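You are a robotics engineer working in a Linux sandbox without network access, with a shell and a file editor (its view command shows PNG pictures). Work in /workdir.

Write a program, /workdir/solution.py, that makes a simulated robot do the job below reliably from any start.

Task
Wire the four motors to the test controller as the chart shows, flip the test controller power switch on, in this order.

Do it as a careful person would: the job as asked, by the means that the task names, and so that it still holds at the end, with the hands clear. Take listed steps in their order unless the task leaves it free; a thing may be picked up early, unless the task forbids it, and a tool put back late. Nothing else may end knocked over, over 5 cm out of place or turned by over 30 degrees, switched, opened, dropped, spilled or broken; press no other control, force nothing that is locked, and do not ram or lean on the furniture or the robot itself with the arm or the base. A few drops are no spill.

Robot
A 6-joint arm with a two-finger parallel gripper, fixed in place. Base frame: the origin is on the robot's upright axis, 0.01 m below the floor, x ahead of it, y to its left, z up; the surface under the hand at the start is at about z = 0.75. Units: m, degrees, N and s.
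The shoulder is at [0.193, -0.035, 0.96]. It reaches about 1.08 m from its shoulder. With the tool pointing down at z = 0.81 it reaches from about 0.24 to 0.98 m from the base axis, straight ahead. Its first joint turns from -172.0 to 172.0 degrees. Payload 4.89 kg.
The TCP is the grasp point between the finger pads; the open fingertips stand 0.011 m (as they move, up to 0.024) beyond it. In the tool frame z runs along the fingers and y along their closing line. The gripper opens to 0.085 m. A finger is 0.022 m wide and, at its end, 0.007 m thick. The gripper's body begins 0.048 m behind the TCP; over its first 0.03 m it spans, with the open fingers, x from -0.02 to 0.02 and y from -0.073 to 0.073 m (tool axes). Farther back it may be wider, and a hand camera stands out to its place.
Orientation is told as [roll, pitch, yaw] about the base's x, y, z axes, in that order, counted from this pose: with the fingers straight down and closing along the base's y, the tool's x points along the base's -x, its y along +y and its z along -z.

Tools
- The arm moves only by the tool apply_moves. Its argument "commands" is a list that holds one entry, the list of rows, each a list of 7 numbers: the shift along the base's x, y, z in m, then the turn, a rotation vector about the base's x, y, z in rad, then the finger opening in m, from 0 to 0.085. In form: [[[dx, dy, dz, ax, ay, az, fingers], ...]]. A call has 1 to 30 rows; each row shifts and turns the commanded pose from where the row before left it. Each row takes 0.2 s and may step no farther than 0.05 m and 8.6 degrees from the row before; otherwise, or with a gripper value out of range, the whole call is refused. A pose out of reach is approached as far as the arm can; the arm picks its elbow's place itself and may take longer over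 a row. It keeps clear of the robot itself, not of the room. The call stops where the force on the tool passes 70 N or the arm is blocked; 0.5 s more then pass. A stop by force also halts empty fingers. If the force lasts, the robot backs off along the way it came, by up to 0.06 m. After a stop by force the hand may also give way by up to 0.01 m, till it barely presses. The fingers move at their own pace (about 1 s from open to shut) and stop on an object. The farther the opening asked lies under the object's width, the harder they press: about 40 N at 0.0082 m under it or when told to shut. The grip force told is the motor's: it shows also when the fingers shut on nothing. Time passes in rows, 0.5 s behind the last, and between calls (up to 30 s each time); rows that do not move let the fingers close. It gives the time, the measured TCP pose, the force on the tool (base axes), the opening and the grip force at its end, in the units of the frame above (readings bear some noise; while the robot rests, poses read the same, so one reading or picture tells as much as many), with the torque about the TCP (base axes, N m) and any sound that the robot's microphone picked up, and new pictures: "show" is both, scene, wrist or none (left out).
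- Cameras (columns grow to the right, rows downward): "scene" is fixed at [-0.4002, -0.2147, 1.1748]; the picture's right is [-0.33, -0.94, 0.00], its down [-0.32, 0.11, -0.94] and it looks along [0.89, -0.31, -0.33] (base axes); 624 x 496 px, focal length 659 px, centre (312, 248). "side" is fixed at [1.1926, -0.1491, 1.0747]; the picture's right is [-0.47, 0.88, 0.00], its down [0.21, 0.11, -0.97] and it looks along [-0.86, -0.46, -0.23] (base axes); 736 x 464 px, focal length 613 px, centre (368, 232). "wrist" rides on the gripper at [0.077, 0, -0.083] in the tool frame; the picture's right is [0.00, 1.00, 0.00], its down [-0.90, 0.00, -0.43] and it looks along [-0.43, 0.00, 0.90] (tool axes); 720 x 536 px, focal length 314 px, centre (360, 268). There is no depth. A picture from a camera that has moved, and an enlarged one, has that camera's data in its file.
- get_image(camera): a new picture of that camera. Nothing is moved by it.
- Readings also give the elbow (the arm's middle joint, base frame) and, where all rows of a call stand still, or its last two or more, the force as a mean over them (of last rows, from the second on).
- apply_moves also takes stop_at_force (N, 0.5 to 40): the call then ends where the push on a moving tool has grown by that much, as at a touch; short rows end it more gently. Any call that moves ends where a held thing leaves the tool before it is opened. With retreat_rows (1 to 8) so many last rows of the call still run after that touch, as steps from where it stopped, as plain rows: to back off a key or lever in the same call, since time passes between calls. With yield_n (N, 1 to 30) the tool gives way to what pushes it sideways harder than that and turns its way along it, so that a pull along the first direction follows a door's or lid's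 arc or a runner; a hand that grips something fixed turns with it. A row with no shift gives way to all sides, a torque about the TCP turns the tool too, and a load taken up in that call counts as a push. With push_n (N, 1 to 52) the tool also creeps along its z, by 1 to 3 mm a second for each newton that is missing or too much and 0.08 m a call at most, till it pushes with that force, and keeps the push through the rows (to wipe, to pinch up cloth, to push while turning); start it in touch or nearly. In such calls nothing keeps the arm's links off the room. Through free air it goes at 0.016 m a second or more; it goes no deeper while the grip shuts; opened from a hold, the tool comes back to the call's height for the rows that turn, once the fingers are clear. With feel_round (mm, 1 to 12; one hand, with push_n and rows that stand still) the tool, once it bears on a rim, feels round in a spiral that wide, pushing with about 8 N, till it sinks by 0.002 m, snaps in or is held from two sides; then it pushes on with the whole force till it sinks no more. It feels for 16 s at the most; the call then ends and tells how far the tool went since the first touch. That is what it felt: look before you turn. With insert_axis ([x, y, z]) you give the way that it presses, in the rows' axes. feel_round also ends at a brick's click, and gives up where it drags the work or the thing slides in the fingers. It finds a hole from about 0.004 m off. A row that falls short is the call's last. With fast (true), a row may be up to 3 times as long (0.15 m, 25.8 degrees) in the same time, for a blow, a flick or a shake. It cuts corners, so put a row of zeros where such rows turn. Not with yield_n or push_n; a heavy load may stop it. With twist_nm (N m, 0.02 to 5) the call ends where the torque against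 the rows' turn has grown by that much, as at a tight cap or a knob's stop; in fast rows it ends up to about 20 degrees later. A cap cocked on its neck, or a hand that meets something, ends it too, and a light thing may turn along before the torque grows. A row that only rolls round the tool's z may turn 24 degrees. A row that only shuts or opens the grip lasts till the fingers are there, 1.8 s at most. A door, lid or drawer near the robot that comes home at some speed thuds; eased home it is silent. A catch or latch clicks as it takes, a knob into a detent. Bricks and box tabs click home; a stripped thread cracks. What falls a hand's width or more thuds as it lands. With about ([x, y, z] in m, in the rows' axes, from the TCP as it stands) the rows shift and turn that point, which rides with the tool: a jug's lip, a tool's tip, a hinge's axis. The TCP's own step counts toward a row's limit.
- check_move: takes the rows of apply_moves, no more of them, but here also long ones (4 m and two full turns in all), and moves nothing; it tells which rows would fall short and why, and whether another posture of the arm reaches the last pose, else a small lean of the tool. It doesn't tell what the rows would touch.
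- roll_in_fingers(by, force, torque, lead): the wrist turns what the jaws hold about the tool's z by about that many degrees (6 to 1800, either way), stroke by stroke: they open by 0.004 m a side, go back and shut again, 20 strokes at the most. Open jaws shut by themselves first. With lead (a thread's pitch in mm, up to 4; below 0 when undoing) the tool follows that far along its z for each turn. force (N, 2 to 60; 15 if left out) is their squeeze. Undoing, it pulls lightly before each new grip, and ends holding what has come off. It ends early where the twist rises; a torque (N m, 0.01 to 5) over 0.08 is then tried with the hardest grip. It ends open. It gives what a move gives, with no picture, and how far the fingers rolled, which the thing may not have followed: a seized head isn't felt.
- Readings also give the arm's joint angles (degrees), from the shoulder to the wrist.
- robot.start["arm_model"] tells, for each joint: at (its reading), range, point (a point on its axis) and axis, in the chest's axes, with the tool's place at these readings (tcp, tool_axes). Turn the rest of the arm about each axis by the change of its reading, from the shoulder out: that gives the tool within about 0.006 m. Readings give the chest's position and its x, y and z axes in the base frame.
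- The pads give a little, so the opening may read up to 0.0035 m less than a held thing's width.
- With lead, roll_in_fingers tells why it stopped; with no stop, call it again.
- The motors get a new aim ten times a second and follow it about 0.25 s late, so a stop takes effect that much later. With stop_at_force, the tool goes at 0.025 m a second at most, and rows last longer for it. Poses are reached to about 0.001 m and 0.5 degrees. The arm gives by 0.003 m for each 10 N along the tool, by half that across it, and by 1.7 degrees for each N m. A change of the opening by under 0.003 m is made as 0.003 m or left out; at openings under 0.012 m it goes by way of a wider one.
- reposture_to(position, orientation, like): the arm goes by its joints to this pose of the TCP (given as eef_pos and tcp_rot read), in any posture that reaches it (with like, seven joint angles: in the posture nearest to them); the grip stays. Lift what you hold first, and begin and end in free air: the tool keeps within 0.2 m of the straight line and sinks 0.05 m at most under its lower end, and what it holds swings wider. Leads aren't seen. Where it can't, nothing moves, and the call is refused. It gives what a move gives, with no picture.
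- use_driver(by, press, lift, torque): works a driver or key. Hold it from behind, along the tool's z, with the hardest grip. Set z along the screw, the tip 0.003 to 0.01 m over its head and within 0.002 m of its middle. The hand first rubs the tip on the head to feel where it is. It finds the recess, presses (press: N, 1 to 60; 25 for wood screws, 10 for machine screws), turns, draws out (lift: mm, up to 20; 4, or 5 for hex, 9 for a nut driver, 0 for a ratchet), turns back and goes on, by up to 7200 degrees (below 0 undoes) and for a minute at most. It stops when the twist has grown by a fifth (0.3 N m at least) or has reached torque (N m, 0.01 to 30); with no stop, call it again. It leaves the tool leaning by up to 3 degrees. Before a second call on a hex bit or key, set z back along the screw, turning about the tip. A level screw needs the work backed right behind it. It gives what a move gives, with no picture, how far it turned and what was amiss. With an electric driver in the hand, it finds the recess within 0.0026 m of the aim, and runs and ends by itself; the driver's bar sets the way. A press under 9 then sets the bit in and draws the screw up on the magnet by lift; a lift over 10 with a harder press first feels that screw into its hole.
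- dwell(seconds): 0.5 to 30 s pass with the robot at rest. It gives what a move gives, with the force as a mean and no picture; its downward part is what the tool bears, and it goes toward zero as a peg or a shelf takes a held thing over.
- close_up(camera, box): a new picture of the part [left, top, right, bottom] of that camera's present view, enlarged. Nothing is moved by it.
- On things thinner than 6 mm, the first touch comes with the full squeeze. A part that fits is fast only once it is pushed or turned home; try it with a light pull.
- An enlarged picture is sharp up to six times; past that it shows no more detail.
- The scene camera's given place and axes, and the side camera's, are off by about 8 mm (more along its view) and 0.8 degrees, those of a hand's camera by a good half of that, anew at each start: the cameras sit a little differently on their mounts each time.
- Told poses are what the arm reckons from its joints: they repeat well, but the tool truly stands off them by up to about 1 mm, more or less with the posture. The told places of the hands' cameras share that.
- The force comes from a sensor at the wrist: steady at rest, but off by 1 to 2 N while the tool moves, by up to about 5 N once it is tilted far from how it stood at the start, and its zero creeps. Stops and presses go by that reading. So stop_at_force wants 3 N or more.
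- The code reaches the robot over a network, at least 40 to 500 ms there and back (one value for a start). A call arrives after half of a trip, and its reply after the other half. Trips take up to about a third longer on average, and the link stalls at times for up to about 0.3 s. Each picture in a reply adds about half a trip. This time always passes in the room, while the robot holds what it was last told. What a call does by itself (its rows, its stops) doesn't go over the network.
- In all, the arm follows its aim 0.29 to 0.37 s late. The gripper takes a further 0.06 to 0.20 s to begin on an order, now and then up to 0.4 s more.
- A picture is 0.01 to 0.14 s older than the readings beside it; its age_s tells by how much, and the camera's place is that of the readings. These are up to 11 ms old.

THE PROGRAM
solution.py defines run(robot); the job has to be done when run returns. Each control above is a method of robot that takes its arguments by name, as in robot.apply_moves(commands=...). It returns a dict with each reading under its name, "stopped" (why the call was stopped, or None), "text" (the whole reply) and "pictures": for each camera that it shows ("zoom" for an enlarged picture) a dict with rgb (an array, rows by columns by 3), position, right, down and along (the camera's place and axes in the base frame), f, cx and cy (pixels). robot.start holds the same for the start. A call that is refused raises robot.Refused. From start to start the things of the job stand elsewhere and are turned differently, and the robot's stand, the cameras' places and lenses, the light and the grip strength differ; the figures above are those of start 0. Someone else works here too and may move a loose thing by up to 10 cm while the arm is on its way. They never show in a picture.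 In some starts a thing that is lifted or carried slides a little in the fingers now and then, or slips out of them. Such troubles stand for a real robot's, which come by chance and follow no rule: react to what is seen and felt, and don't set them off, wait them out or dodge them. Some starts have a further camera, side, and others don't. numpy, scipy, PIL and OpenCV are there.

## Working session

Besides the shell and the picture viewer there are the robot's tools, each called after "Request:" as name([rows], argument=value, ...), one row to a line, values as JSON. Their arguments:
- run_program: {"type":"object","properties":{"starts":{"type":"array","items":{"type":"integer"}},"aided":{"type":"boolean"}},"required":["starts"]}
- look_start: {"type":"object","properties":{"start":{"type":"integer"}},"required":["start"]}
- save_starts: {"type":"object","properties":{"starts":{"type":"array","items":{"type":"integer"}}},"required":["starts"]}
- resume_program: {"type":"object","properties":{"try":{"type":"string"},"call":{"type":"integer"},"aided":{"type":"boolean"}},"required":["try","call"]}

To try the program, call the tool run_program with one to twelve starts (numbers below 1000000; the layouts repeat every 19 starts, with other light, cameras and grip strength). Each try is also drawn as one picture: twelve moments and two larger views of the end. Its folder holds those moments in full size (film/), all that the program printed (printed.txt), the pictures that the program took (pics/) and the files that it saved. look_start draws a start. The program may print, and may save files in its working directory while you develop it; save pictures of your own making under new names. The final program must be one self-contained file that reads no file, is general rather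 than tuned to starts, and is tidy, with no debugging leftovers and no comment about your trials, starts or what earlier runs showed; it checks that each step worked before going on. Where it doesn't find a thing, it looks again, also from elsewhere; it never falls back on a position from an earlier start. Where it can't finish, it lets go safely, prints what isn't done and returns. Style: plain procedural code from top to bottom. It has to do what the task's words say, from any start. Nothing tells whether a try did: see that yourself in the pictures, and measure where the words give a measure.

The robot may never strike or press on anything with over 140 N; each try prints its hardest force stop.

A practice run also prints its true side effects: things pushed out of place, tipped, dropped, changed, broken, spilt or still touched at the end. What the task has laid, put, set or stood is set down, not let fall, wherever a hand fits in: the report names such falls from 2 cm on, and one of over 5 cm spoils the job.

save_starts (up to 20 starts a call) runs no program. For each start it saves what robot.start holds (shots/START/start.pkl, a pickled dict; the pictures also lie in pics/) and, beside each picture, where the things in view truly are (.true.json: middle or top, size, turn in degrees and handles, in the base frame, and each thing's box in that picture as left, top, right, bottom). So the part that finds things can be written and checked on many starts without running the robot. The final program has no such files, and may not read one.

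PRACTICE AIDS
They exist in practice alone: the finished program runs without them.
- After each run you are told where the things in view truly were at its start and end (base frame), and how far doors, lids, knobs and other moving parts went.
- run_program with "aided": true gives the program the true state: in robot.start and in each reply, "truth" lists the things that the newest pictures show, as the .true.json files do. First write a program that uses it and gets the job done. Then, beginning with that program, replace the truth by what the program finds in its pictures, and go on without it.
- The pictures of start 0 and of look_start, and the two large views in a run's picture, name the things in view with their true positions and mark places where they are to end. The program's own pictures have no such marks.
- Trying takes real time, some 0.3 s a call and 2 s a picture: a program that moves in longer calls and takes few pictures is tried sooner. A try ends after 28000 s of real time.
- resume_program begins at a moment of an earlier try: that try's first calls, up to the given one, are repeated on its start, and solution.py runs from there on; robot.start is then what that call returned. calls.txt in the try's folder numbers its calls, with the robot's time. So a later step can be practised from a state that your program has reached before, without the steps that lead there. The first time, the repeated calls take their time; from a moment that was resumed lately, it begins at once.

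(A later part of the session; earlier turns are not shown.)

Request:
run_program(starts=[213,214,215,216,217,218,219,208], aided=true)

```text
start 213: the program ran to its end; ended at 600 s after 402 calls; force stops 0; side effects: none; picture: runs/018_start213/film.png
truly, at the start (base frame, m): red lead middle [0.407, -0.611, 0.741]; red plug middle [0.626, -0.561, 0.745], turned -75.0 degrees; red plug middle [0.192, -0.669, 0.745], turned 116.0 degrees; green lead middle [0.587, -0.471, 0.741]; green plug middle [0.809, -0.431, 0.745], turned -84.0 degrees; green plug middle [0.366, -0.514, 0.745], turned 100.0 degrees; blue lead middle [0.478, -0.585, 0.742]; blue plug middle [0.689, -0.509, 0.745], turned -71.0 degrees; blue plug middle [0.277, -0.685, 0.745], turned 122.0 degrees; yellow lead middle [0.414, -0.459, 0.741]; yellow plug middle [0.63, -0.41, 0.745], turned -95.0 degrees; yellow plug middle [0.201, -0.53, 0.745], turned 103.0 degrees; test controller power switch middle [0.463, -0.727, 0.82], turned to -22.0 degrees (shut -22.0, open 22.0)
truly, at the end (base frame, m): red lead middle [0.633, -0.551, 0.752]; red plug middle [0.702, -0.663, 0.772], turned -176.0 degrees; red plug middle [0.593, -0.672, 0.772], turned -175.0 degrees; green lead middle [0.65, -0.561, 0.756]; green plug middle [0.781, -0.657, 0.772], turned -175.0 degrees; green plug middle [0.539, -0.676, 0.772], turned -175.0 degrees; blue lead middle [0.362, -0.587, 0.753]; blue plug middle [0.485, -0.681, 0.772], turned -175.0 degrees; blue plug middle [0.243, -0.7, 0.772], turned -176.0 degrees; yellow lead middle [0.359, -0.573, 0.754]; yellow plug middle [0.431, -0.685, 0.772], turned -175.0 degrees; yellow plug middle [0.323, -0.694, 0.772], turned -175.0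 degrees; test controller power switch middle [0.448, -0.728, 0.82], turned to 22.0 degrees (shut -22.0, open 22.0)
truly, parts that move: test controller power switch turns from -22 (shut) to 22 (open) degrees: -22 at the start, -22 to 22 on the way, 22 at the end
blue lead: the plug slipped out; looking again
blue lead: the plug slipped out; looking again
red lead: the plug slipped out; looking again
green lead: the plug slipped out; looking again
green lead: the plug slipped out; looking again
All four motors are wired and the controller is on.

start 214: the program ran to its end; ended at 673 s after 434 calls; force stops 0; side effects: none; picture: runs/018_start214/film.png
truly, at the start (base frame, m): red lead middle [0.351, -0.522, 0.742]; red plug middle [0.577, -0.526, 0.746], turned -91.0 degrees; red plug middle [0.126, -0.517, 0.746], turned 89.0 degrees; green lead middle [0.257, -0.47, 0.742]; green plug middle [0.481, -0.492, 0.746], turned -96.0 degrees; green plug middle [0.033, -0.446, 0.746], turned 84.0 degrees; blue lead middle [0.134, -0.624, 0.742]; blue plug middle [0.358, -0.598, 0.746], turned -84.0 degrees; blue plug middle [-0.09, -0.649, 0.746], turned 96.0 degrees; yellow lead middle [0.226, -0.575, 0.742]; yellow plug middle [0.449, -0.542, 0.746], turned -82.0 degrees; yellow plug middle [0.003, -0.608, 0.746], turned 98.0 degrees; test controller power switch middle [0.226, -0.692, 0.821], turned to -22.0 degrees (shut -22.0, open 22.0)
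truly, at the end (base frame, m): red lead middle [0.448, -0.545, 0.752]; red plug middle [0.47, -0.653, 0.773], turned 179.0 degrees; red plug middle [0.361, -0.65, 0.773], turned 179.0 degrees; green lead middle [0.429, -0.546, 0.756]; green plug middle [0.55, -0.654, 0.773], turned 179.0 degrees; green plug middle [0.307, -0.649, 0.773], turned 179.0 degrees; blue lead middle [0.132, -0.54, 0.754]; blue plug middle [0.253, -0.648, 0.773], turned 179.0 degrees; blue plug middle [0.01, -0.643, 0.773], turned 179.0 degrees; yellow lead middle [0.185, -0.54, 0.755]; yellow plug middle [0.199, -0.647, 0.773], turned 178.0 degrees; yellow plug middle [0.09, -0.644, 0.773], turned 179.0 degrees; test controller power switch middle [0.212, -0.692, 0.821], turned to 22.0 degrees (shut -22.0, open 22.0)
truly, parts that move: test controller power switch turns from -22 (shut) to 22 (open) degrees: -22 at the start, -22 to 22 on the way, 22 at the end
blue lead: the plug slipped out; looking again
blue lead: the plug slipped out; looking again
blue lead: the plug slipped out; looking again
yellow lead: the plug slipped out; looking again
yellow lead: the plug slipped out; looking again
red lead: the plug slipped out; looking again
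All four motors are wired and the controller is on.

start 215: the program ran to its end; ended at 716 s after 418 calls; force stops 0; side effects: none; picture: runs/018_start215/film.png
truly, at the start (base frame, m): red lead middle [0.501, -0.557, 0.741]; red plug middle [0.726, -0.551, 0.745], turned -88.0 degrees; red plug middle [0.275, -0.566, 0.745], turned 92.0 degrees; green lead middle [0.359, -0.389, 0.741]; green plug middle [0.584, -0.381, 0.745], turned -88.0 degrees; green plug middle [0.134, -0.397, 0.745], turned 92.0 degrees; blue lead middle [0.398, -0.591, 0.741]; blue plug middle [0.623, -0.585, 0.745], turned -91.0 degrees; blue plug middle [0.174, -0.611, 0.745], turned 96.0 degrees; yellow lead middle [0.465, -0.477, 0.741]; yellow plug middle [0.689, -0.504, 0.745], turned -97.0 degrees; yellow plug middle [0.241, -0.45, 0.745], turned 83.0 degrees; test controller power switch middle [0.366, -0.661, 0.82], turned to -22.0 degrees (shut -22.0, open 22.0)
truly, at the end (base frame, m): red lead middle [0.525, -0.484, 0.752]; red plug middle [0.603, -0.593, 0.772], turned -174.0 degrees; red plug middle [0.495, -0.604, 0.772], turned -174.0 degrees; green lead middle [0.55, -0.492, 0.756]; green plug middle [0.683, -0.585, 0.772], turned -174.0 degrees; green plug middle [0.441, -0.609, 0.772], turned -174.0 degrees; blue lead middle [0.253, -0.523, 0.752]; blue plug middle [0.387, -0.614, 0.772], turned -174.0 degrees; blue plug middle [0.145, -0.638, 0.772], turned -174.0 degrees; yellow lead middle [0.26, -0.508, 0.754]; yellow plug middle [0.334, -0.619, 0.772], turned -174.0 degrees; yellow plug middle [0.225, -0.63, 0.772], turned -174.0 degrees; test controller power switch middle [0.352, -0.662, 0.82], turned to 22.0 degrees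 (shut -22.0, open 22.0)
truly, parts that move: test controller power switch turns from -22 (shut) to 22 (open) degrees: -22 at the start, -22 to 22 on the way, 22 at the end
blue lead: the plug slipped out; looking again
red lead: the plug slipped out; looking again
yellow lead: the plug slipped out; looking again
green lead: the plug slipped out; looking again
green lead: the plug slipped out; looking again
All four motors are wired and the controller is on.

start 216: the program ran to its end; ended at 712 s after 401 calls; force stops 0; side effects: none; picture: runs/018_start216/film.png
truly, at the start (base frame, m): red lead middle [0.459, -0.667, 0.737]; red plug middle [0.677, -0.723, 0.741], turned -104.0 degrees; red plug middle [0.24, -0.617, 0.741], turned 81.0 degrees; green lead middle [0.298, -0.559, 0.737]; green plug middle [0.513, -0.49, 0.741], turned -72.0 degrees; green plug middle [0.084, -0.628, 0.741], turned 108.0 degrees; blue lead middle [0.27, -0.711, 0.737]; blue plug middle [0.479, -0.775, 0.741], turned -127.0 degrees; blue plug middle [0.046, -0.711, 0.741], turned 93.0 degrees; yellow lead middle [0.357, -0.66, 0.738]; yellow plug middle [0.58, -0.631, 0.741], turned -90.0 degrees; yellow plug middle [0.134, -0.693, 0.741], turned 93.0 degrees; test controller power switch middle [0.282, -0.8, 0.816], turned to -22.0 degrees (shut -22.0, open 22.0)
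truly, at the end (base frame, m): red lead middle [0.458, -0.631, 0.748]; red plug middle [0.523, -0.746, 0.768], turned -178.0 degrees; red plug middle [0.414, -0.75, 0.768], turned -178.0 degrees; green lead middle [0.474, -0.642, 0.752]; green plug middle [0.603, -0.743, 0.768], turned -178.0 degrees; green plug middle [0.36, -0.752, 0.768], turned -178.0 degrees; blue lead middle [0.182, -0.653, 0.751]; blue plug middle [0.306, -0.754, 0.768], turned -178.0 degrees; blue plug middle [0.063, -0.763, 0.768], turned -178.0 degrees; yellow lead middle [0.22, -0.644, 0.75]; yellow plug middle [0.252, -0.756, 0.768], turned -178.0 degrees; yellow plug middle [0.143, -0.76, 0.768], turned -178.0 degrees; test controller power switch middle [0.267, -0.8, 0.816], turned to 22.0 degrees (shut -22.0, open 22.0)
truly, parts that move: test controller power switch turns from -22 (shut) to 22 (open) degrees: -22 at the start, -22 to 22 on the way, 22 at the end
yellow lead: the plug slipped out; looking again
yellow lead: the plug slipped out; looking again
red lead: the plug slipped out; looking again
green lead: the plug slipped out; looking again
green lead: the plug slipped out; looking again
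All four motors are wired and the controller is on.

start 217: the program ran to its end; ended at 688 s after 420 calls; force stops 0; side effects: none; picture: runs/018_start217/film.png
truly, at the start (base frame, m): red lead middle [0.385, -0.609, 0.737]; red plug middle [0.609, -0.582, 0.741], turned -83.0 degrees; red plug middle [0.161, -0.636, 0.741], turned 97.0 degrees; green lead middle [0.372, -0.518, 0.737]; green plug middle [0.597, -0.505, 0.741], turned -87.0 degrees; green plug middle [0.147, -0.53, 0.741], turned 93.0 degrees; blue lead middle [0.465, -0.693, 0.737]; blue plug middle [0.689, -0.698, 0.741], turned -91.0 degrees; blue plug middle [0.24, -0.691, 0.741], turned 92.0 degrees; yellow lead middle [0.504, -0.651, 0.738]; yellow plug middle [0.716, -0.625, 0.741], turned -105.0 degrees; yellow plug middle [0.309, -0.757, 0.741], turned 118.0 degrees; test controller power switch middle [0.337, -0.801, 0.816], turned to -22.0 degrees (shut -22.0, open 22.0)
truly, at the end (base frame, m): red lead middle [0.545, -0.635, 0.747]; red plug middle [0.574, -0.731, 0.768], turned -174.0 degrees; red plug middle [0.465, -0.742, 0.768], turned -174.0 degrees; green lead middle [0.52, -0.63, 0.75]; green plug middle [0.653, -0.722, 0.768], turned -174.0 degrees; green plug middle [0.412, -0.748, 0.768], turned -174.0 degrees; blue lead middle [0.225, -0.661, 0.752]; blue plug middle [0.358, -0.754, 0.768], turned -174.0 degrees; blue plug middle [0.116, -0.78, 0.768], turned -174.0 degrees; yellow lead middle [0.247, -0.65, 0.748]; yellow plug middle [0.304, -0.76, 0.768], turned -174.0 degrees; yellow plug middle [0.196, -0.772, 0.768], turned -174.0 degrees; test controller power switch middle [0.322, -0.803, 0.816], turned to 22.0 degrees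 (shut -22.0, open 22.0)
truly, parts that move: test controller power switch turns from -22 (shut) to 22 (open) degrees: -22 at the start, -22 to 22 on the way, 22 at the end
yellow lead: the plug slipped out; looking again
yellow lead: the plug slipped out; looking again
yellow lead: the plug slipped out; looking again
blue lead: the plug slipped out; looking again
red lead: the plug slipped out; looking again
All four motors are wired and the controller is on.

start 218: the program ran to its end; ended at 606 s after 365 calls; force stops 0; side effects: none; picture: runs/018_start218/film.png
truly, at the start (base frame, m): red lead middle [0.623, -0.53, 0.74]; red plug middle [0.847, -0.542, 0.744], turned -95.0 degrees; red plug middle [0.4, -0.551, 0.744], turned 102.0 degrees; green lead middle [0.348, -0.387, 0.74]; green plug middle [0.571, -0.357, 0.744], turned -82.0 degrees; green plug middle [0.124, -0.417, 0.744], turned 98.0 degrees; blue lead middle [0.406, -0.5, 0.74]; blue plug middle [0.631, -0.505, 0.744], turned -93.0 degrees; blue plug middle [0.181, -0.485, 0.744], turned 88.0 degrees; yellow lead middle [0.61, -0.421, 0.74]; yellow plug middle [0.835, -0.427, 0.744], turned -91.0 degrees; yellow plug middle [0.384, -0.415, 0.744], turned 88.0 degrees; test controller power switch middle [0.433, -0.651, 0.819], turned to -22.0 degrees (shut -22.0, open 22.0)
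truly, at the end (base frame, m): red lead middle [0.59, -0.568, 0.748]; red plug middle [0.675, -0.597, 0.771], turned -179.0 degrees; red plug middle [0.566, -0.601, 0.771], turned -178.0 degrees; green lead middle [0.627, -0.494, 0.752]; green plug middle [0.754, -0.594, 0.771], turned -178.0 degrees; green plug middle [0.512, -0.603, 0.771], turned -178.0 degrees; blue lead middle [0.328, -0.505, 0.752]; blue plug middle [0.458, -0.605, 0.771], turned -178.0 degrees; blue plug middle [0.215, -0.614, 0.771], turned -178.0 degrees; yellow lead middle [0.338, -0.492, 0.753]; yellow plug middle [0.404, -0.607, 0.771], turned -178.0 degrees; yellow plug middle [0.295, -0.611, 0.771], turned -178.0 degrees; test controller power switch middle [0.419, -0.651, 0.819], turned to 22.0 degrees (shut -22.0, open 22.0)
truly, parts that move: test controller power switch turns from -22 (shut) to 22 (open) degrees: -22 at the start, -22 to 22 on the way, 22 at the end
red lead: the plug slipped out; looking again
red lead: the plug slipped out; looking again
blue lead: the plug slipped out; looking again
blue lead: the plug slipped out; looking again
yellow lead: the plug slipped out; looking again
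green lead: the plug slipped out; looking again
All four motors are wired and the controller is on.

start 219: the program ran to its end; ended at 572 s after 385 calls; force stops 0; side effects: none; picture: runs/018_start219/film.png
truly, at the start (base frame, m): red lead middle [0.107, -0.739, 0.744]; red plug middle [0.33, -0.767, 0.748], turned -93.0 degrees; red plug middle [-0.116, -0.711, 0.748], turned 83.0 degrees; green lead middle [0.069, -0.562, 0.744]; green plug middle [0.294, -0.582, 0.748], turned -95.0 degrees; green plug middle [-0.155, -0.541, 0.748], turned 85.0 degrees; blue lead middle [0.232, -0.733, 0.744]; blue plug middle [0.455, -0.768, 0.748], turned -103.0 degrees; blue plug middle [0.008, -0.704, 0.748], turned 82.0 degrees; yellow lead middle [0.128, -0.611, 0.744]; yellow plug middle [0.35, -0.65, 0.748], turned -100.0 degrees; yellow plug middle [-0.094, -0.571, 0.748], turned 80.0 degrees; test controller power switch middle [0.133, -0.821, 0.823], turned to -22.0 degrees (shut -22.0, open 22.0)
truly, at the end (base frame, m): red lead middle [0.333, -0.686, 0.755]; red plug middle [0.38, -0.806, 0.775], turned 173.0 degrees; red plug middle [0.272, -0.793, 0.775], turned 173.0 degrees; green lead middle [0.35, -0.696, 0.758]; green plug middle [0.459, -0.815, 0.775], turned 173.0 degrees; green plug middle [0.218, -0.786, 0.775], turned 173.0 degrees; blue lead middle [0.056, -0.661, 0.756]; blue plug middle [0.164, -0.78, 0.775], turned 173.0 degrees; blue plug middle [-0.077, -0.751, 0.775], turned 173.0 degrees; yellow lead middle [0.062, -0.649, 0.757]; yellow plug middle [0.111, -0.773, 0.775], turned 173.0 degrees; yellow plug middle [0.002, -0.76, 0.775], turned 173.0 degrees; test controller power switch middle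 [0.119, -0.819, 0.823], turned to 22.0 degrees (shut -22.0, open 22.0)
truly, parts that move: test controller power switch turns from -22 (shut) to 22 (open) degrees: -22 at the start, -22 to 22 on the way, 22 at the end
red lead: the plug slipped out; looking again
red lead: the plug slipped out; looking again
blue lead: the plug slipped out; looking again
yellow lead: the plug slipped out; looking again
yellow lead: the plug slipped out; looking again
All four motors are wired and the controller is on.

start 208: the program ran to its end; ended at 792 s after 419 calls; force stops 0; side effects: none; picture: runs/018_start208/film.png
truly, at the start (base frame, m): red lead middle [0.396, -0.637, 0.737]; red plug middle [0.62, -0.619, 0.741], turned -87.0 degrees; red plug middle [0.175, -0.678, 0.741], turned 105.0 degrees; green lead middle [0.154, -0.541, 0.737]; green plug middle [0.375, -0.567, 0.741], turned -111.0 degrees; green plug middle [-0.069, -0.567, 0.741], turned 100.0 degrees; blue lead middle [0.328, -0.598, 0.737]; blue plug middle [0.544, -0.65, 0.741], turned -115.0 degrees; blue plug middle [0.114, -0.628, 0.741], turned 119.0 degrees; yellow lead middle [0.354, -0.488, 0.737]; yellow plug middle [0.579, -0.478, 0.741], turned -87.0 degrees; yellow plug middle [0.129, -0.499, 0.741], turned 93.0 degrees; test controller power switch middle [0.193, -0.726, 0.816], turned to -22.0 degrees (shut -22.0, open 22.0)
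truly, at the end (base frame, m): red lead middle [0.399, -0.576, 0.748]; red plug middle [0.438, -0.695, 0.768], turned 177.0 degrees; red plug middle [0.33, -0.689, 0.768], turned 177.0 degrees; green lead middle [0.4, -0.587, 0.752]; green plug middle [0.518, -0.699, 0.768], turned 177.0 degrees; green plug middle [0.276, -0.686, 0.768], turned 177.0 degrees; blue lead middle [0.11, -0.573, 0.749]; blue plug middle [0.222, -0.683, 0.768], turned 177.0 degrees; blue plug middle [-0.021, -0.67, 0.768], turned 177.0 degrees; yellow lead middle [0.112, -0.559, 0.75]; yellow plug middle [0.168, -0.68, 0.768], turned 177.0 degrees; yellow plug middle [0.059, -0.674, 0.768], turned 177.0 degrees; test controller power switch middle [0.179, -0.725, 0.816], turned to 22.0 degrees (shut -22.0, open 22.0)
truly, parts that move: test controller power switch turns from -22 (shut) to 22 (open) degrees: -22 at the start, -22 to 22 on the way, 22 at the end
blue lead: the plug slipped out; looking again
red lead: the plug slipped out; looking again
green lead: the plug slipped out; looking again
yellow lead: the plug slipped out; looking again
yellow lead: the plug slipped out; looking again
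All four motors are wired and the controller is on.
```

```bash
cd /workdir && wc -l main.py && sed -n 1,480p main.py
```

```text
1385 main.py
"""Wire four motors to the test controller as the chart shows, then switch the controller on.

Work is done in a bench frame that is measured anew at every run: its origin lies on the bench under the middle
of the row of sockets, x runs along the row, y out of the sockets and z up.  A pose is [x, y, z, yaw, pitch, roll].
A hand pose is that of the shut fingertips, with x pointing away from the wrist camera and z up the fingers.
A plug pose is that of the middle of its body, with x towards its tip.
"""
from itertools import combinations, product
from types import SimpleNamespace

import cv2
import numpy as np
from scipy import ndimage
from scipy.optimize import least_squares
from scipy.spatial import ConvexHull, cKDTree
from scipy.spatial.transform import Rotation

# The equipment.
COLOURS = ("red", "green", "blue", "yellow")
SOCKET_X = np.array([-0.270, -0.190, -0.081, -0.027, 0.027, 0.081, 0.190, 0.270])
SOCKET_Z = 0.034
SOCKETS = np.array([[x, 0.0, SOCKET_Z] for x in SOCKET_X])
MOTORS = (0, 1, 6, 7)
SWITCH_PIVOT = np.array([-0.060, -0.035, 0.064])
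BODY_HALF = np.array([0.014, 0.009, 0.007])
TIP_END, TIP_LENGTH, TAIL_END = 0.023, 0.009, -0.021
LEAD_LENGTH = 0.40
ROUGH_BENCH_Z = 0.75

# The arm and its hand.
ARM_ROOT = np.array([0.06, 0.0, 0.96])
FINGERTIP = 0.024
CAMERA_PLACE = np.array([-0.077, 0.0, 0.083 + FINGERTIP])
CAMERA_AXIS = np.array([0.43, 0.0, -0.903])
WIDE, AROUND_PLUG, AROUND_LEAD, SHUT = 0.085, 0.028, 0.015, 0.0
FACING = -90.0
LEAN = -6.0
GRIP_SETBACK = 0.002
SAG = 0.0004
GRIP_Z, CARRY_Z, HOVER_Z, TRAVEL_Z = 0.005, 0.036, 0.05, 0.115
STAGE = np.array([0.0, 0.11, 0.0])
OVERVIEW = np.array([0.0, 0.16, 0.335, FACING, 0.0, 0.0])

# The map of the bench in front of the sockets.
CELL = 0.002
MAP_X, MAP_Y = np.meshgrid(np.arange(-0.55, 0.55, CELL), np.arange(-0.08, 0.38, CELL))
MAP = np.stack([MAP_X, MAP_Y, np.full_like(MAP_X, 0.002)], axis=-1)
LINK = 0.01


# ---------------------------------------------------------------- geometry

def wrap(angle):
    return (angle + 180.0) % 360.0 - 180.0


def bearing(vector):
    return np.degrees(np.arctan2(vector[1], vector[0]))


def make_pose(place, yaw, pitch=0.0, roll=0.0):
    return np.array([*place, yaw, pitch, roll], float)


def shifted(pose, x=0.0, y=0.0, z=0.0):
    return pose + np.array([x, y, z, 0.0, 0.0, 0.0])


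def at_height(pose, z):
    return shifted(pose, z=z - pose[2])


def axes_of(pose):
    return Rotation.from_euler("ZYX", pose[3:], degrees=True).as_matrix()


def out_of(pose, points):
    """Points given in the pose's own frame, told in the frame around it."""
    return np.asarray(points) @ axes_of(pose).T + pose[:3]


def into(pose, points):
    return (np.asarray(points) - pose[:3]) @ axes_of(pose)


def lattice(xs, ys, zs):
    return np.array(list(product(xs, ys, zs)), float)


def body_corners():
    signs = lattice((1, -1), (1, -1), (1, -1))
    return np.concatenate([signs * (BODY_HALF - 0.0013 * cut) for cut in 1 - np.eye(3)])


def tip_corners():
    return np.concatenate([lattice((BODY_HALF[0], TIP_END - 0.0008), (0.006, -0.006), (0.003, -0.003)),
                           lattice((TIP_END,), (0.0052, -0.0052), (0.0022, -0.0022))])


def seated_pose(socket):
    return make_pose(SOCKETS[socket] + [0.0, BODY_HALF[0], 0.0], FACING)


# ---------------------------------------------------------------- moving the arm

def hand_pose(job):
    roll, pitch, yaw = job.reply["tcp_rot"]
    joints = job.reply["joint angles"]
    wound = joints[0] - joints[-1]
    tcp = make_pose(job.reply["eef_pos"], wound + wrap(yaw - wound), pitch, roll)
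    return make_pose(into(job.frame, out_of(tcp, [0, 0, -FINGERTIP])), tcp[3] - job.frame[3], pitch, roll)


def reach_margin(job, pose):
    """About how far the pose lies within the arm's reach, which ends at its stretch, its wrist and its own mast."""
    wrist = out_of(job.frame, out_of(pose, [0, 0, FINGERTIP + 0.242])) - ARM_ROOT
    radius = np.hypot(wrist[0], wrist[1])
    if radius < 0.27:
        return radius - 0.27
    swing = bearing(wrist) - np.degrees(np.arcsin(0.1333 / radius))
    outward = np.array([np.cos(np.radians(swing)), np.sin(np.radians(swing)), 0.0])
    up = axes_of(job.frame) @ axes_of(pose)[:, 2]
    tilt = np.arctan2(up @ outward, up[2])
    ahead, above = wrist @ outward - 0.0997 * np.cos(tilt), wrist[2] + 0.0997 * np.sin(tilt)
    span = np.hypot(ahead, above)
    shoulder = 90 - np.degrees(np.arctan2(above, ahead) + np.arccos(min((span ** 2 + 0.0268) / (0.85 * span), 1)))
    mast = np.interp(shoulder, [5, 15, 27, 35, 42, 46], [-105.6, -108.1, -108.6, -112.1, -116.6, -126])
    return min(0.815 - span, span - 0.19, 0.005 * (swing - mast), 0.004 * (170 - abs(swing - pose[3] - job.frame[3])))


def in_reach(job, pose):
    return reach_margin(job, pose) > 0.008


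def socket_leans(job, socket):
    """The least and the greatest pitch of the hand at which the arm can offer a plug to the socket and press it in."""
    pitches = np.arange(-32.0, 3.0, 2.0)
    margins = np.array([min(reach_margin(job, make_pose([SOCKET_X[socket], y, z], FACING, pitch))
                            for y, z in ((0.0, SOCKET_Z), (0.045, 0.045))) for pitch in pitches])
    usable = pitches[margins >= min(margins.max(), 0.005)]
    return usable[0], usable[-1]


def rows_through(job, poses, opening, step, turn):
    path = [job.aim]
    for pose in poses:
        change = pose - path[-1]
        count = int(np.ceil(max(np.linalg.norm(change[:3]) / step, np.abs(change[3:]).sum() / turn, 1)))
        path.extend(np.linspace(path[-1], pose, count + 1)[1:])
    places = np.round([out_of(job.frame, out_of(pose, [0, 0, FINGERTIP])) for pose in path], 4)
    turned = Rotation.from_matrix([axes_of(job.frame) @ axes_of(pose) for pose in path])
    turns = (turned[1:] * turned[:-1].inv()).as_rotvec()
    return np.column_stack([np.diff(places, axis=0), turns, np.full(len(turns), opening)]).tolist()


def move(job, poses, opening=None, step=0.04, guard=None, pressing=False):
    """Go through the poses; False where the move ended early.  The aim is kept in step with the arm's own."""
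    job.opening = job.opening if opening is None else opening
    rows = rows_through(job, poses, job.opening, step, 8.0)
    options = {"stop_at_force": guard} if guard else {}
    for first in range(0, len(rows), 30):
        job.reply = job.robot.apply_moves(commands=[rows[first:first + 30]], **options)
        if job.reply["stopped"] or "out of reach" in job.reply["text"]:
            job.aim = hand_pose(job)
            return False
    miss = hand_pose(job) - poses[-1]
    if pressing or np.linalg.norm(job.reply["force"]) > 4.0:
        miss *= 0.0
    elif np.linalg.norm(miss[:3]) < 0.002:
        miss *= 0.35
    job.aim = poses[-1] + miss
    return True


def set_fingers(job, opening):
    job.opening = opening
    job.reply = job.robot.apply_moves(commands=[[[0.0] * 6 + [opening]] * 2])
    return job.reply["opening"]


def find_route(job, before, goal, after=()):
    """A way from the last of the poses `before` to the goal: straight, or round a corner where reach ends."""
    start = before[-1]
    corners = [np.array([goal[0], *start[1:]]), np.array([start[0], goal[1], *start[2:]]),
               np.array([start[0], *goal[1:]]), np.array([goal[0], start[1], *goal[2:]])]
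    for via in [[]] + [[corner] for corner in corners]:
        route = [*before, *via, goal, *after]
        rows = rows_through(job, route, job.opening, 1.0, 90.0)
        rows = [row for row in rows if np.abs(row[:6]).max() > 1e-6] or rows
        if "fall short" not in job.robot.check_move(commands=[rows])["text"]:
            return [pose for pose, last in zip(route, [job.aim] + route) if not np.allclose(pose, last)] or [goal]
    return None


def rise(job):
    """Lift the empty hand clear of the leads.  One that has caught on a finger is given slack till it drops off."""
    for _ in range(5):
        if job.aim[2] > TRAVEL_Z - 0.01 and np.linalg.norm(job.reply["force"]) < 4.5:
            return True
        tops = [shifted(at_height(job.aim, TRAVEL_Z), x=-inward * np.sign(job.aim[0])) for inward in (0, 0.02, 0.04)]
        top = next((pose for pose in tops if in_reach(job, pose)), tops[-1])
        finished = move(job, [shifted(job.aim, z=0.015), top], step=0.025, guard=5.0)
        pull = (np.array(job.reply["force"]) @ axes_of(job.frame))[:2]
        if job.reply["stopped"] or np.linalg.norm(pull) > 3.0:
            x, y = 0.04 * pull / max(np.linalg.norm(pull), 1.0)
            eased = shifted(job.aim, x, max(y, min(0.07 - job.aim[1], 0.0)))
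            move(job, [eased], max(job.opening - 0.006, SHUT), step=0.01, guard=8.0)
        elif finished:
            return True
    return False


def travel(job, goal, opening):
    """Take the empty hand up, across above everything, and down to the goal."""
    if job.aim[2] < TRAVEL_Z + 0.005 and not rise(job):
        return False
    route = find_route(job, [job.aim], at_height(goal, max(goal[2], TRAVEL_Z)), [goal])
    if route is None:
        return False
    if goal[2] < TRAVEL_Z and len(route) > 1:
        return move(job, route[:-1], opening) and move(job, [goal, goal], step=0.02)
    return move(job, route + [goal], opening)


def swing_to_front(job):
    """Turn the arm by its first joint away from its own mast, where it has no room to bend."""
    start, swing = job.aim, -85.0 - job.reply["joint angles"][0]
    if swing > 0:
        lift = max(ROUGH_BENCH_Z + 0.3 - start[2], 0.0)
        roots = [shifted(make_pose(ARM_ROOT, part * swing), z=part * lift) for part in np.linspace(0.125, 1, 8)]
        move(job, [make_pose(out_of(root, start[:3] - ARM_ROOT), *start[3:]) for root in roots])


def viewpoint(target, distance, yaw, pitch):
    pose = make_pose(target, yaw, pitch)
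    return make_pose(out_of(pose, -CAMERA_PLACE - distance * CAMERA_AXIS), yaw, pitch)


# ---------------------------------------------------------------- pictures

def as_view(picture, frame, mount):
    """A picture with its camera told in the given frame, corrected for how the camera sits on its mount."""
    told = Rotation.from_matrix(np.column_stack([picture[key] for key in ("right", "down", "along")]))
    return SimpleNamespace(rgb=picture["rgb"], f=picture["f"], centre=np.array([picture["cx"], picture["cy"]]) - 0.5,
                           place=into(frame, picture["position"] + told.apply(mount[:3])), picture=picture,
                           axes=axes_of(frame).T @ (told * Rotation.from_rotvec(mount[3:])).as_matrix())


def project(view, points):
    local = (np.asarray(points) - view.place) @ view.axes
    return view.centre + view.f * local[..., :2] / np.maximum(local[..., 2:], 1e-3)


def on_plane(view, pixels, level, axis=2):
    flat = (np.asarray(pixels, float) - view.centre) / view.f
    rays = np.concatenate([flat, np.ones_like(flat[..., :1])], axis=-1) @ view.axes.T
    return view.place + rays * (level - view.place[axis]) / rays[..., axis:axis + 1]


def pixels_per_metre(view, points):
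    return view.f / ((np.asarray(points) - view.place) @ view.axes[:, 2])


def sample(image, pixels, order=0, beyond=0):
    return ndimage.map_coordinates(image, [pixels[..., 1], pixels[..., 0]], order=order, cval=beyond)


def disc(radius):
    size = 2 * max(int(round(radius)), 1) + 1
    return cv2.getStructuringElement(cv2.MORPH_ELLIPSE, (size, size))


def snapshot(job, box=None):
    if box is None:
        picture = job.robot.get_image(camera="wrist")["pictures"]["wrist"]
    else:
        picture = job.robot.close_up(camera="wrist", box=[int(round(edge)) for edge in box])["pictures"]["zoom"]
    return as_view(picture, job.frame, job.mount)


def close_view(job, target, width):
    """An enlarged picture that spans about `width` metres at the target."""
    lens = job.robot.start["pictures"]["wrist"]
    size = np.array(lens["rgb"].shape[1::-1])
    right = np.array([0.0, 1.0, 0.0])
    axes = np.column_stack([right, np.cross(CAMERA_AXIS, right), CAMERA_AXIS])
    local = (into(hand_pose(job), target) - CAMERA_PLACE) @ axes - job.mount[:3]
    half = size / 2 * np.clip(width * lens["f"] / local[2] / size[0], 1 / 6, 0.9)
    middle = np.clip([lens["cx"], lens["cy"]] + lens["f"] * local[:2] / local[2], half, size - half)
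    return snapshot(job, [*(middle - half), *(middle + half)])


def wide_view(job):
    """All that the wrist camera sees above the open fingers, put together from two enlarged halves."""
    height, width = job.robot.start["pictures"]["wrist"]["rgb"].shape[:2]
    left = snapshot(job, [0, 0, 0.555 * width, 0.597 * height])
    right = snapshot(job, [0.445 * width, 0, width, 0.597 * height])
    seam, offset = int(left.centre[0]), int(round(left.centre[0] - right.centre[0]))
    left.rgb = np.hstack([left.rgb[:, :seam], right.rgb[:, seam - offset:]])
    return left


def chroma(rgb):
    """The logarithms of red over green and of green over blue, which hardly change with shade."""
    light = np.log(cv2.GaussianBlur(rgb.astype(np.float32), (0, 0), 0.8) + 8.0)
    return light[..., 0] - light[..., 1], light[..., 1] - light[..., 2]


def colour_masks(rgb, wood):
    warm, sallow = chroma(rgb)
    masks = {"red": (warm > max(wood[0] + 0.3, 0.58)) & (sallow < warm),
             "green": (warm < -0.27) & (sallow > 0.05),
             "blue": (sallow < -0.28) & (warm < 0.0),
             "yellow": (sallow > max(wood[1] + 0.4, 0.7)) & (warm > -0.15) & (warm < 0.5),
             "white": (np.abs(warm + sallow) < max(0.45 * sum(wood), 0.22)) & (np.abs(warm) < 0.2)}
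    return {name: mask.astype(np.uint8) for name, mask in masks.items()}


# ---------------------------------------------------------------- finding the equipment

def strands_in(view):
    """Middle and direction of each thin red, green or blue strand that is about as long as a lead."""
    ticks = np.arange(-1.1, 1.1, 0.004)
    ground = np.stack([*np.meshgrid(ticks, ticks), np.full((len(ticks),) * 2, ROUGH_BENCH_Z)], axis=-1)
    pixels, found = project(view, ground), []
    warm, sallow = (ratio - ndimage.median_filter(ratio, 11) for ratio in chroma(view.rgb))
    masks = colour_masks(view.rgb, (0.4, 0.5))
    for colour, thin in (("red", warm > 0.15), ("green", (warm < -0.12) & (sallow > 0.8 * warm)),
                         ("blue", (sallow < -0.15) & (sallow < 0.8 * warm) & (warm < -0.05))):
        solid = sample(masks[colour], pixels)
        seen = solid | sample(thin.astype(np.uint8), pixels)
        count, labels = cv2.connectedComponents(cv2.dilate(seen, disc(3)))
        labels, solid, places = labels[seen > 0], solid[seen > 0], ground[seen > 0]
        for label in range(1, count):
            points = places[labels == label]
            if len(points) > 80 and solid[labels == label].sum() > 40:
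                spread, directions = np.linalg.eigh(np.cov(points[:, :2].T))
                middle = (points.min(axis=0) + points.max(axis=0)) / 2
                if 0.1 ** 2 < spread[1] < 0.22 ** 2 and spread[0] < 0.025 ** 2 and np.hypot(*middle[:2]) < 1.0:
                    found.append((middle, directions[:, 1]))
    return found


def guess_work_areas(robot):
    """Poses in the base frame that lie on the leads and face the equipment, the likeliest first."""
    views = [as_view(picture, np.zeros(6), np.zeros(6))
             for name, picture in robot.start["pictures"].items() if name != "wrist"]
    strands = [strand for view in views for strand in strands_in(view)]
    aims = [on_plane(view, view.centre + [0, 0.12 * view.f], ROUGH_BENCH_Z) for view in views]
    guesses = []
    if strands:
        first = min((place for place, _ in strands), key=lambda place: np.linalg.norm(place - aims[0]))
        strands = [(place, along) for place, along in strands if np.linalg.norm(place - first) < 0.35]
        middle = np.mean([place for place, _ in strands], axis=0)
        across = np.linalg.eigh(sum(np.outer(along, along) for _, along in strands))[1][:, 0]
        guesses.append(make_pose(middle, bearing(across * np.sign(across @ middle[:2]))))
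        guesses += [make_pose(out_of(guesses[0], [x, y, 0]), guesses[0][3])
                    for x, y in ((0.08, 0), (0, 0.15), (0, -0.15), (-0.08, 0))]
    guesses += [make_pose(aim, bearing(aim) + turn) for turn in (0, -35, 35) for aim in aims]
    return guesses + [make_pose(out_of(make_pose([0, 0, ROUGH_BENCH_Z], yaw), [0.65, 0, 0]), yaw)
                      for yaw in range(-90, 91, 30)]


def dark_mouths(view, level):
    """Pixel centres of the solid dark patches that are about as large as a socket's mouth at that height."""
    grey = view.rgb.astype(np.float32).mean(axis=2)
    around = cv2.morphologyEx(cv2.GaussianBlur(grey, (0, 0), 0.8), cv2.MORPH_CLOSE, disc(0.035 * view.f))
    labels, _ = ndimage.label(grey < 0.6 * around)
    found = []
    for label, (rows, columns) in enumerate(ndimage.find_objects(labels), 1):
        if min(rows.start, columns.start, grey.shape[0] - rows.stop, grey.shape[1] - columns.stop) < 3:
            continue
        window = np.s_[rows.start - 3:rows.stop + 3, columns.start - 3:columns.stop + 3]
        core = labels[window] == label
        if not 8 <= core.sum() <= 0.01 * view.f ** 2:
            continue
        patch = ndimage.binary_dilation(core, np.ones((3, 3)))
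        light = 0.85 * np.median(grey[window][ndimage.binary_dilation(patch) & ~patch])
        dark = np.percentile(grey[window][core], 30)
        if dark >= 0.65 * light:
            continue
        weights = (np.clip((light - grey[window]) / (light - dark), 0, 1) * patch).ravel()
        pixels = np.mgrid[window][::-1].reshape(2, -1)
        centre = pixels @ weights / weights.sum()
        sides = np.sqrt(12 * np.linalg.eigvalsh(np.cov(pixels, aweights=weights, ddof=0)) + 1e-6)
        scale = pixels_per_metre(view, on_plane(view, centre, level))
        if weights.sum() > 0.72 * sides.prod() and 0.006 < sides[1] / scale < 0.02:
            found.append(centre)
    return np.array(found).reshape(-1, 2)


def find_socket_row(view):
    """The bench frame at which most dark patches of the view fall on sockets, or None."""
    level = ROUGH_BENCH_Z + SOCKET_Z
    points = on_plane(view, dark_mouths(view, level), level)
    best, best_score = None, 4.5
    for first, second in product(points, repeat=2):
        if np.cross(second - first, view.place - first)[2] <= 0:
            continue
        for left, right in combinations(SOCKET_X, 2):
            along = (second - first) / (right - left)
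            scale = np.linalg.norm(along)
            if right - left > 0.15 and 0.88 < scale < 1.12:
                expected = first + np.outer(SOCKET_X - left, along)
                misses = np.linalg.norm(expected[:, None] - points, axis=2).min(axis=1)
                score = np.maximum(1 - (misses / 0.005) ** 2, 0).sum()
                if score > best_score:
                    middle = view.place + (first - left * along - view.place) / scale
                    best, best_score = make_pose(middle - [0, 0, SOCKET_Z], bearing(along)), score
    return best


def set_frame(job, frame):
    job.aim = make_pose(into(frame, out_of(job.frame, job.aim[:3])), job.aim[3] + job.frame[3] - frame[3], *job.aim[4:])
    job.frame = frame


def calibrate(job):
    """Look at the sockets from several sides, and fit the bench frame together with the camera's mounting."""
    shots = []
    for x, turn, pitch, distance in ((0.0, 0, -30, 0.28), (-0.1, 35, -15, 0.30), (-0.13, 0, 0, 0.25),
                                     (0.0, 0, -8, 0.23), (0.13, 0, 0, 0.25), (0.1, -35, -15, 0.30)):
        if travel(job, viewpoint([x, 0, SOCKET_Z], distance, FACING + turn, pitch), WIDE):
            view = snapshot(job)
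            mouths = dark_mouths(view, SOCKET_Z)
            if len(mouths):
                shots.append((view.picture, cKDTree(mouths)))
    if len(shots) < 4:
        return False

    def expected(values):
        frame = make_pose(values[:3], np.degrees(values[3]))
        return np.array([project(as_view(picture, frame, values[4:]), SOCKETS) for picture, _ in shots])

    values = np.array([*job.frame[:3], np.radians(job.frame[3]), *job.mount])
    for tolerance in (16.0, 8.0, 4.0, 2.0):
        guess = expected(values)
        seen = np.array([tree.data[tree.query(pixels)[1]] for pixels, (_, tree) in zip(guess, shots)])
        matched = np.linalg.norm(seen - guess, axis=2) < tolerance
        values = least_squares(lambda v: np.append((expected(v) - seen)[matched], v[4:] * 25), values,
                               loss="soft_l1", f_scale=tolerance / 8, x_scale=1e-3).x
    close = np.linalg.norm(expected(values) - seen, axis=2) < 1.2
    if close.sum() < 4 * len(shots) or not close.any(axis=0).all():
        return False
    job.mount = values[4:]
    set_frame(job, make_pose(values[:3], np.degrees(values[3])))
    return True


def find_equipment(job):
    swing_to_front(job)
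    for area in guess_work_areas(job.robot):
        set_frame(job, np.zeros(6))
        for distance, pitch in ((0.45, -22), (0.42, -10)):
            if travel(job, viewpoint(out_of(area, [0.2, 0, 0]), distance, area[3], pitch), WIDE):
                frame = find_socket_row(wide_view(job))
                if frame is not None:
                    set_frame(job, frame)
                    if calibrate(job):
                        return
                break
    raise RuntimeError("the controller and the motors were not found")


def measure_wood(job):
    if not travel(job, OVERVIEW, WIDE):
        raise RuntimeError("the bench can't be looked over")
    view = wide_view(job)
    pixels = project(view, lattice(np.linspace(-0.3, 0.3, 60), np.linspace(0.04, 0.24, 20), [0.0]))
    job.wood = tuple(float(np.median(sample(ratio, pixels))) for ratio in chroma(view.rgb))


def chart_colours(view, wood):
    """The colours of the eight line ends on the chart, in the order of the sockets, or None."""
    masks, lines = colour_masks(view.rgb, wood), {}
    for colour in COLOURS:
        rows, columns = np.nonzero(masks[colour])
        points = on_plane(view, np.column_stack([columns, rows]), 0.09)[:, :2]
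        behind = (np.abs(points[:, 0]) < 0.42) & (points[:, 1] < -0.075) & (points[:, 1] > -0.42)
        if behind.sum() < 50:
```

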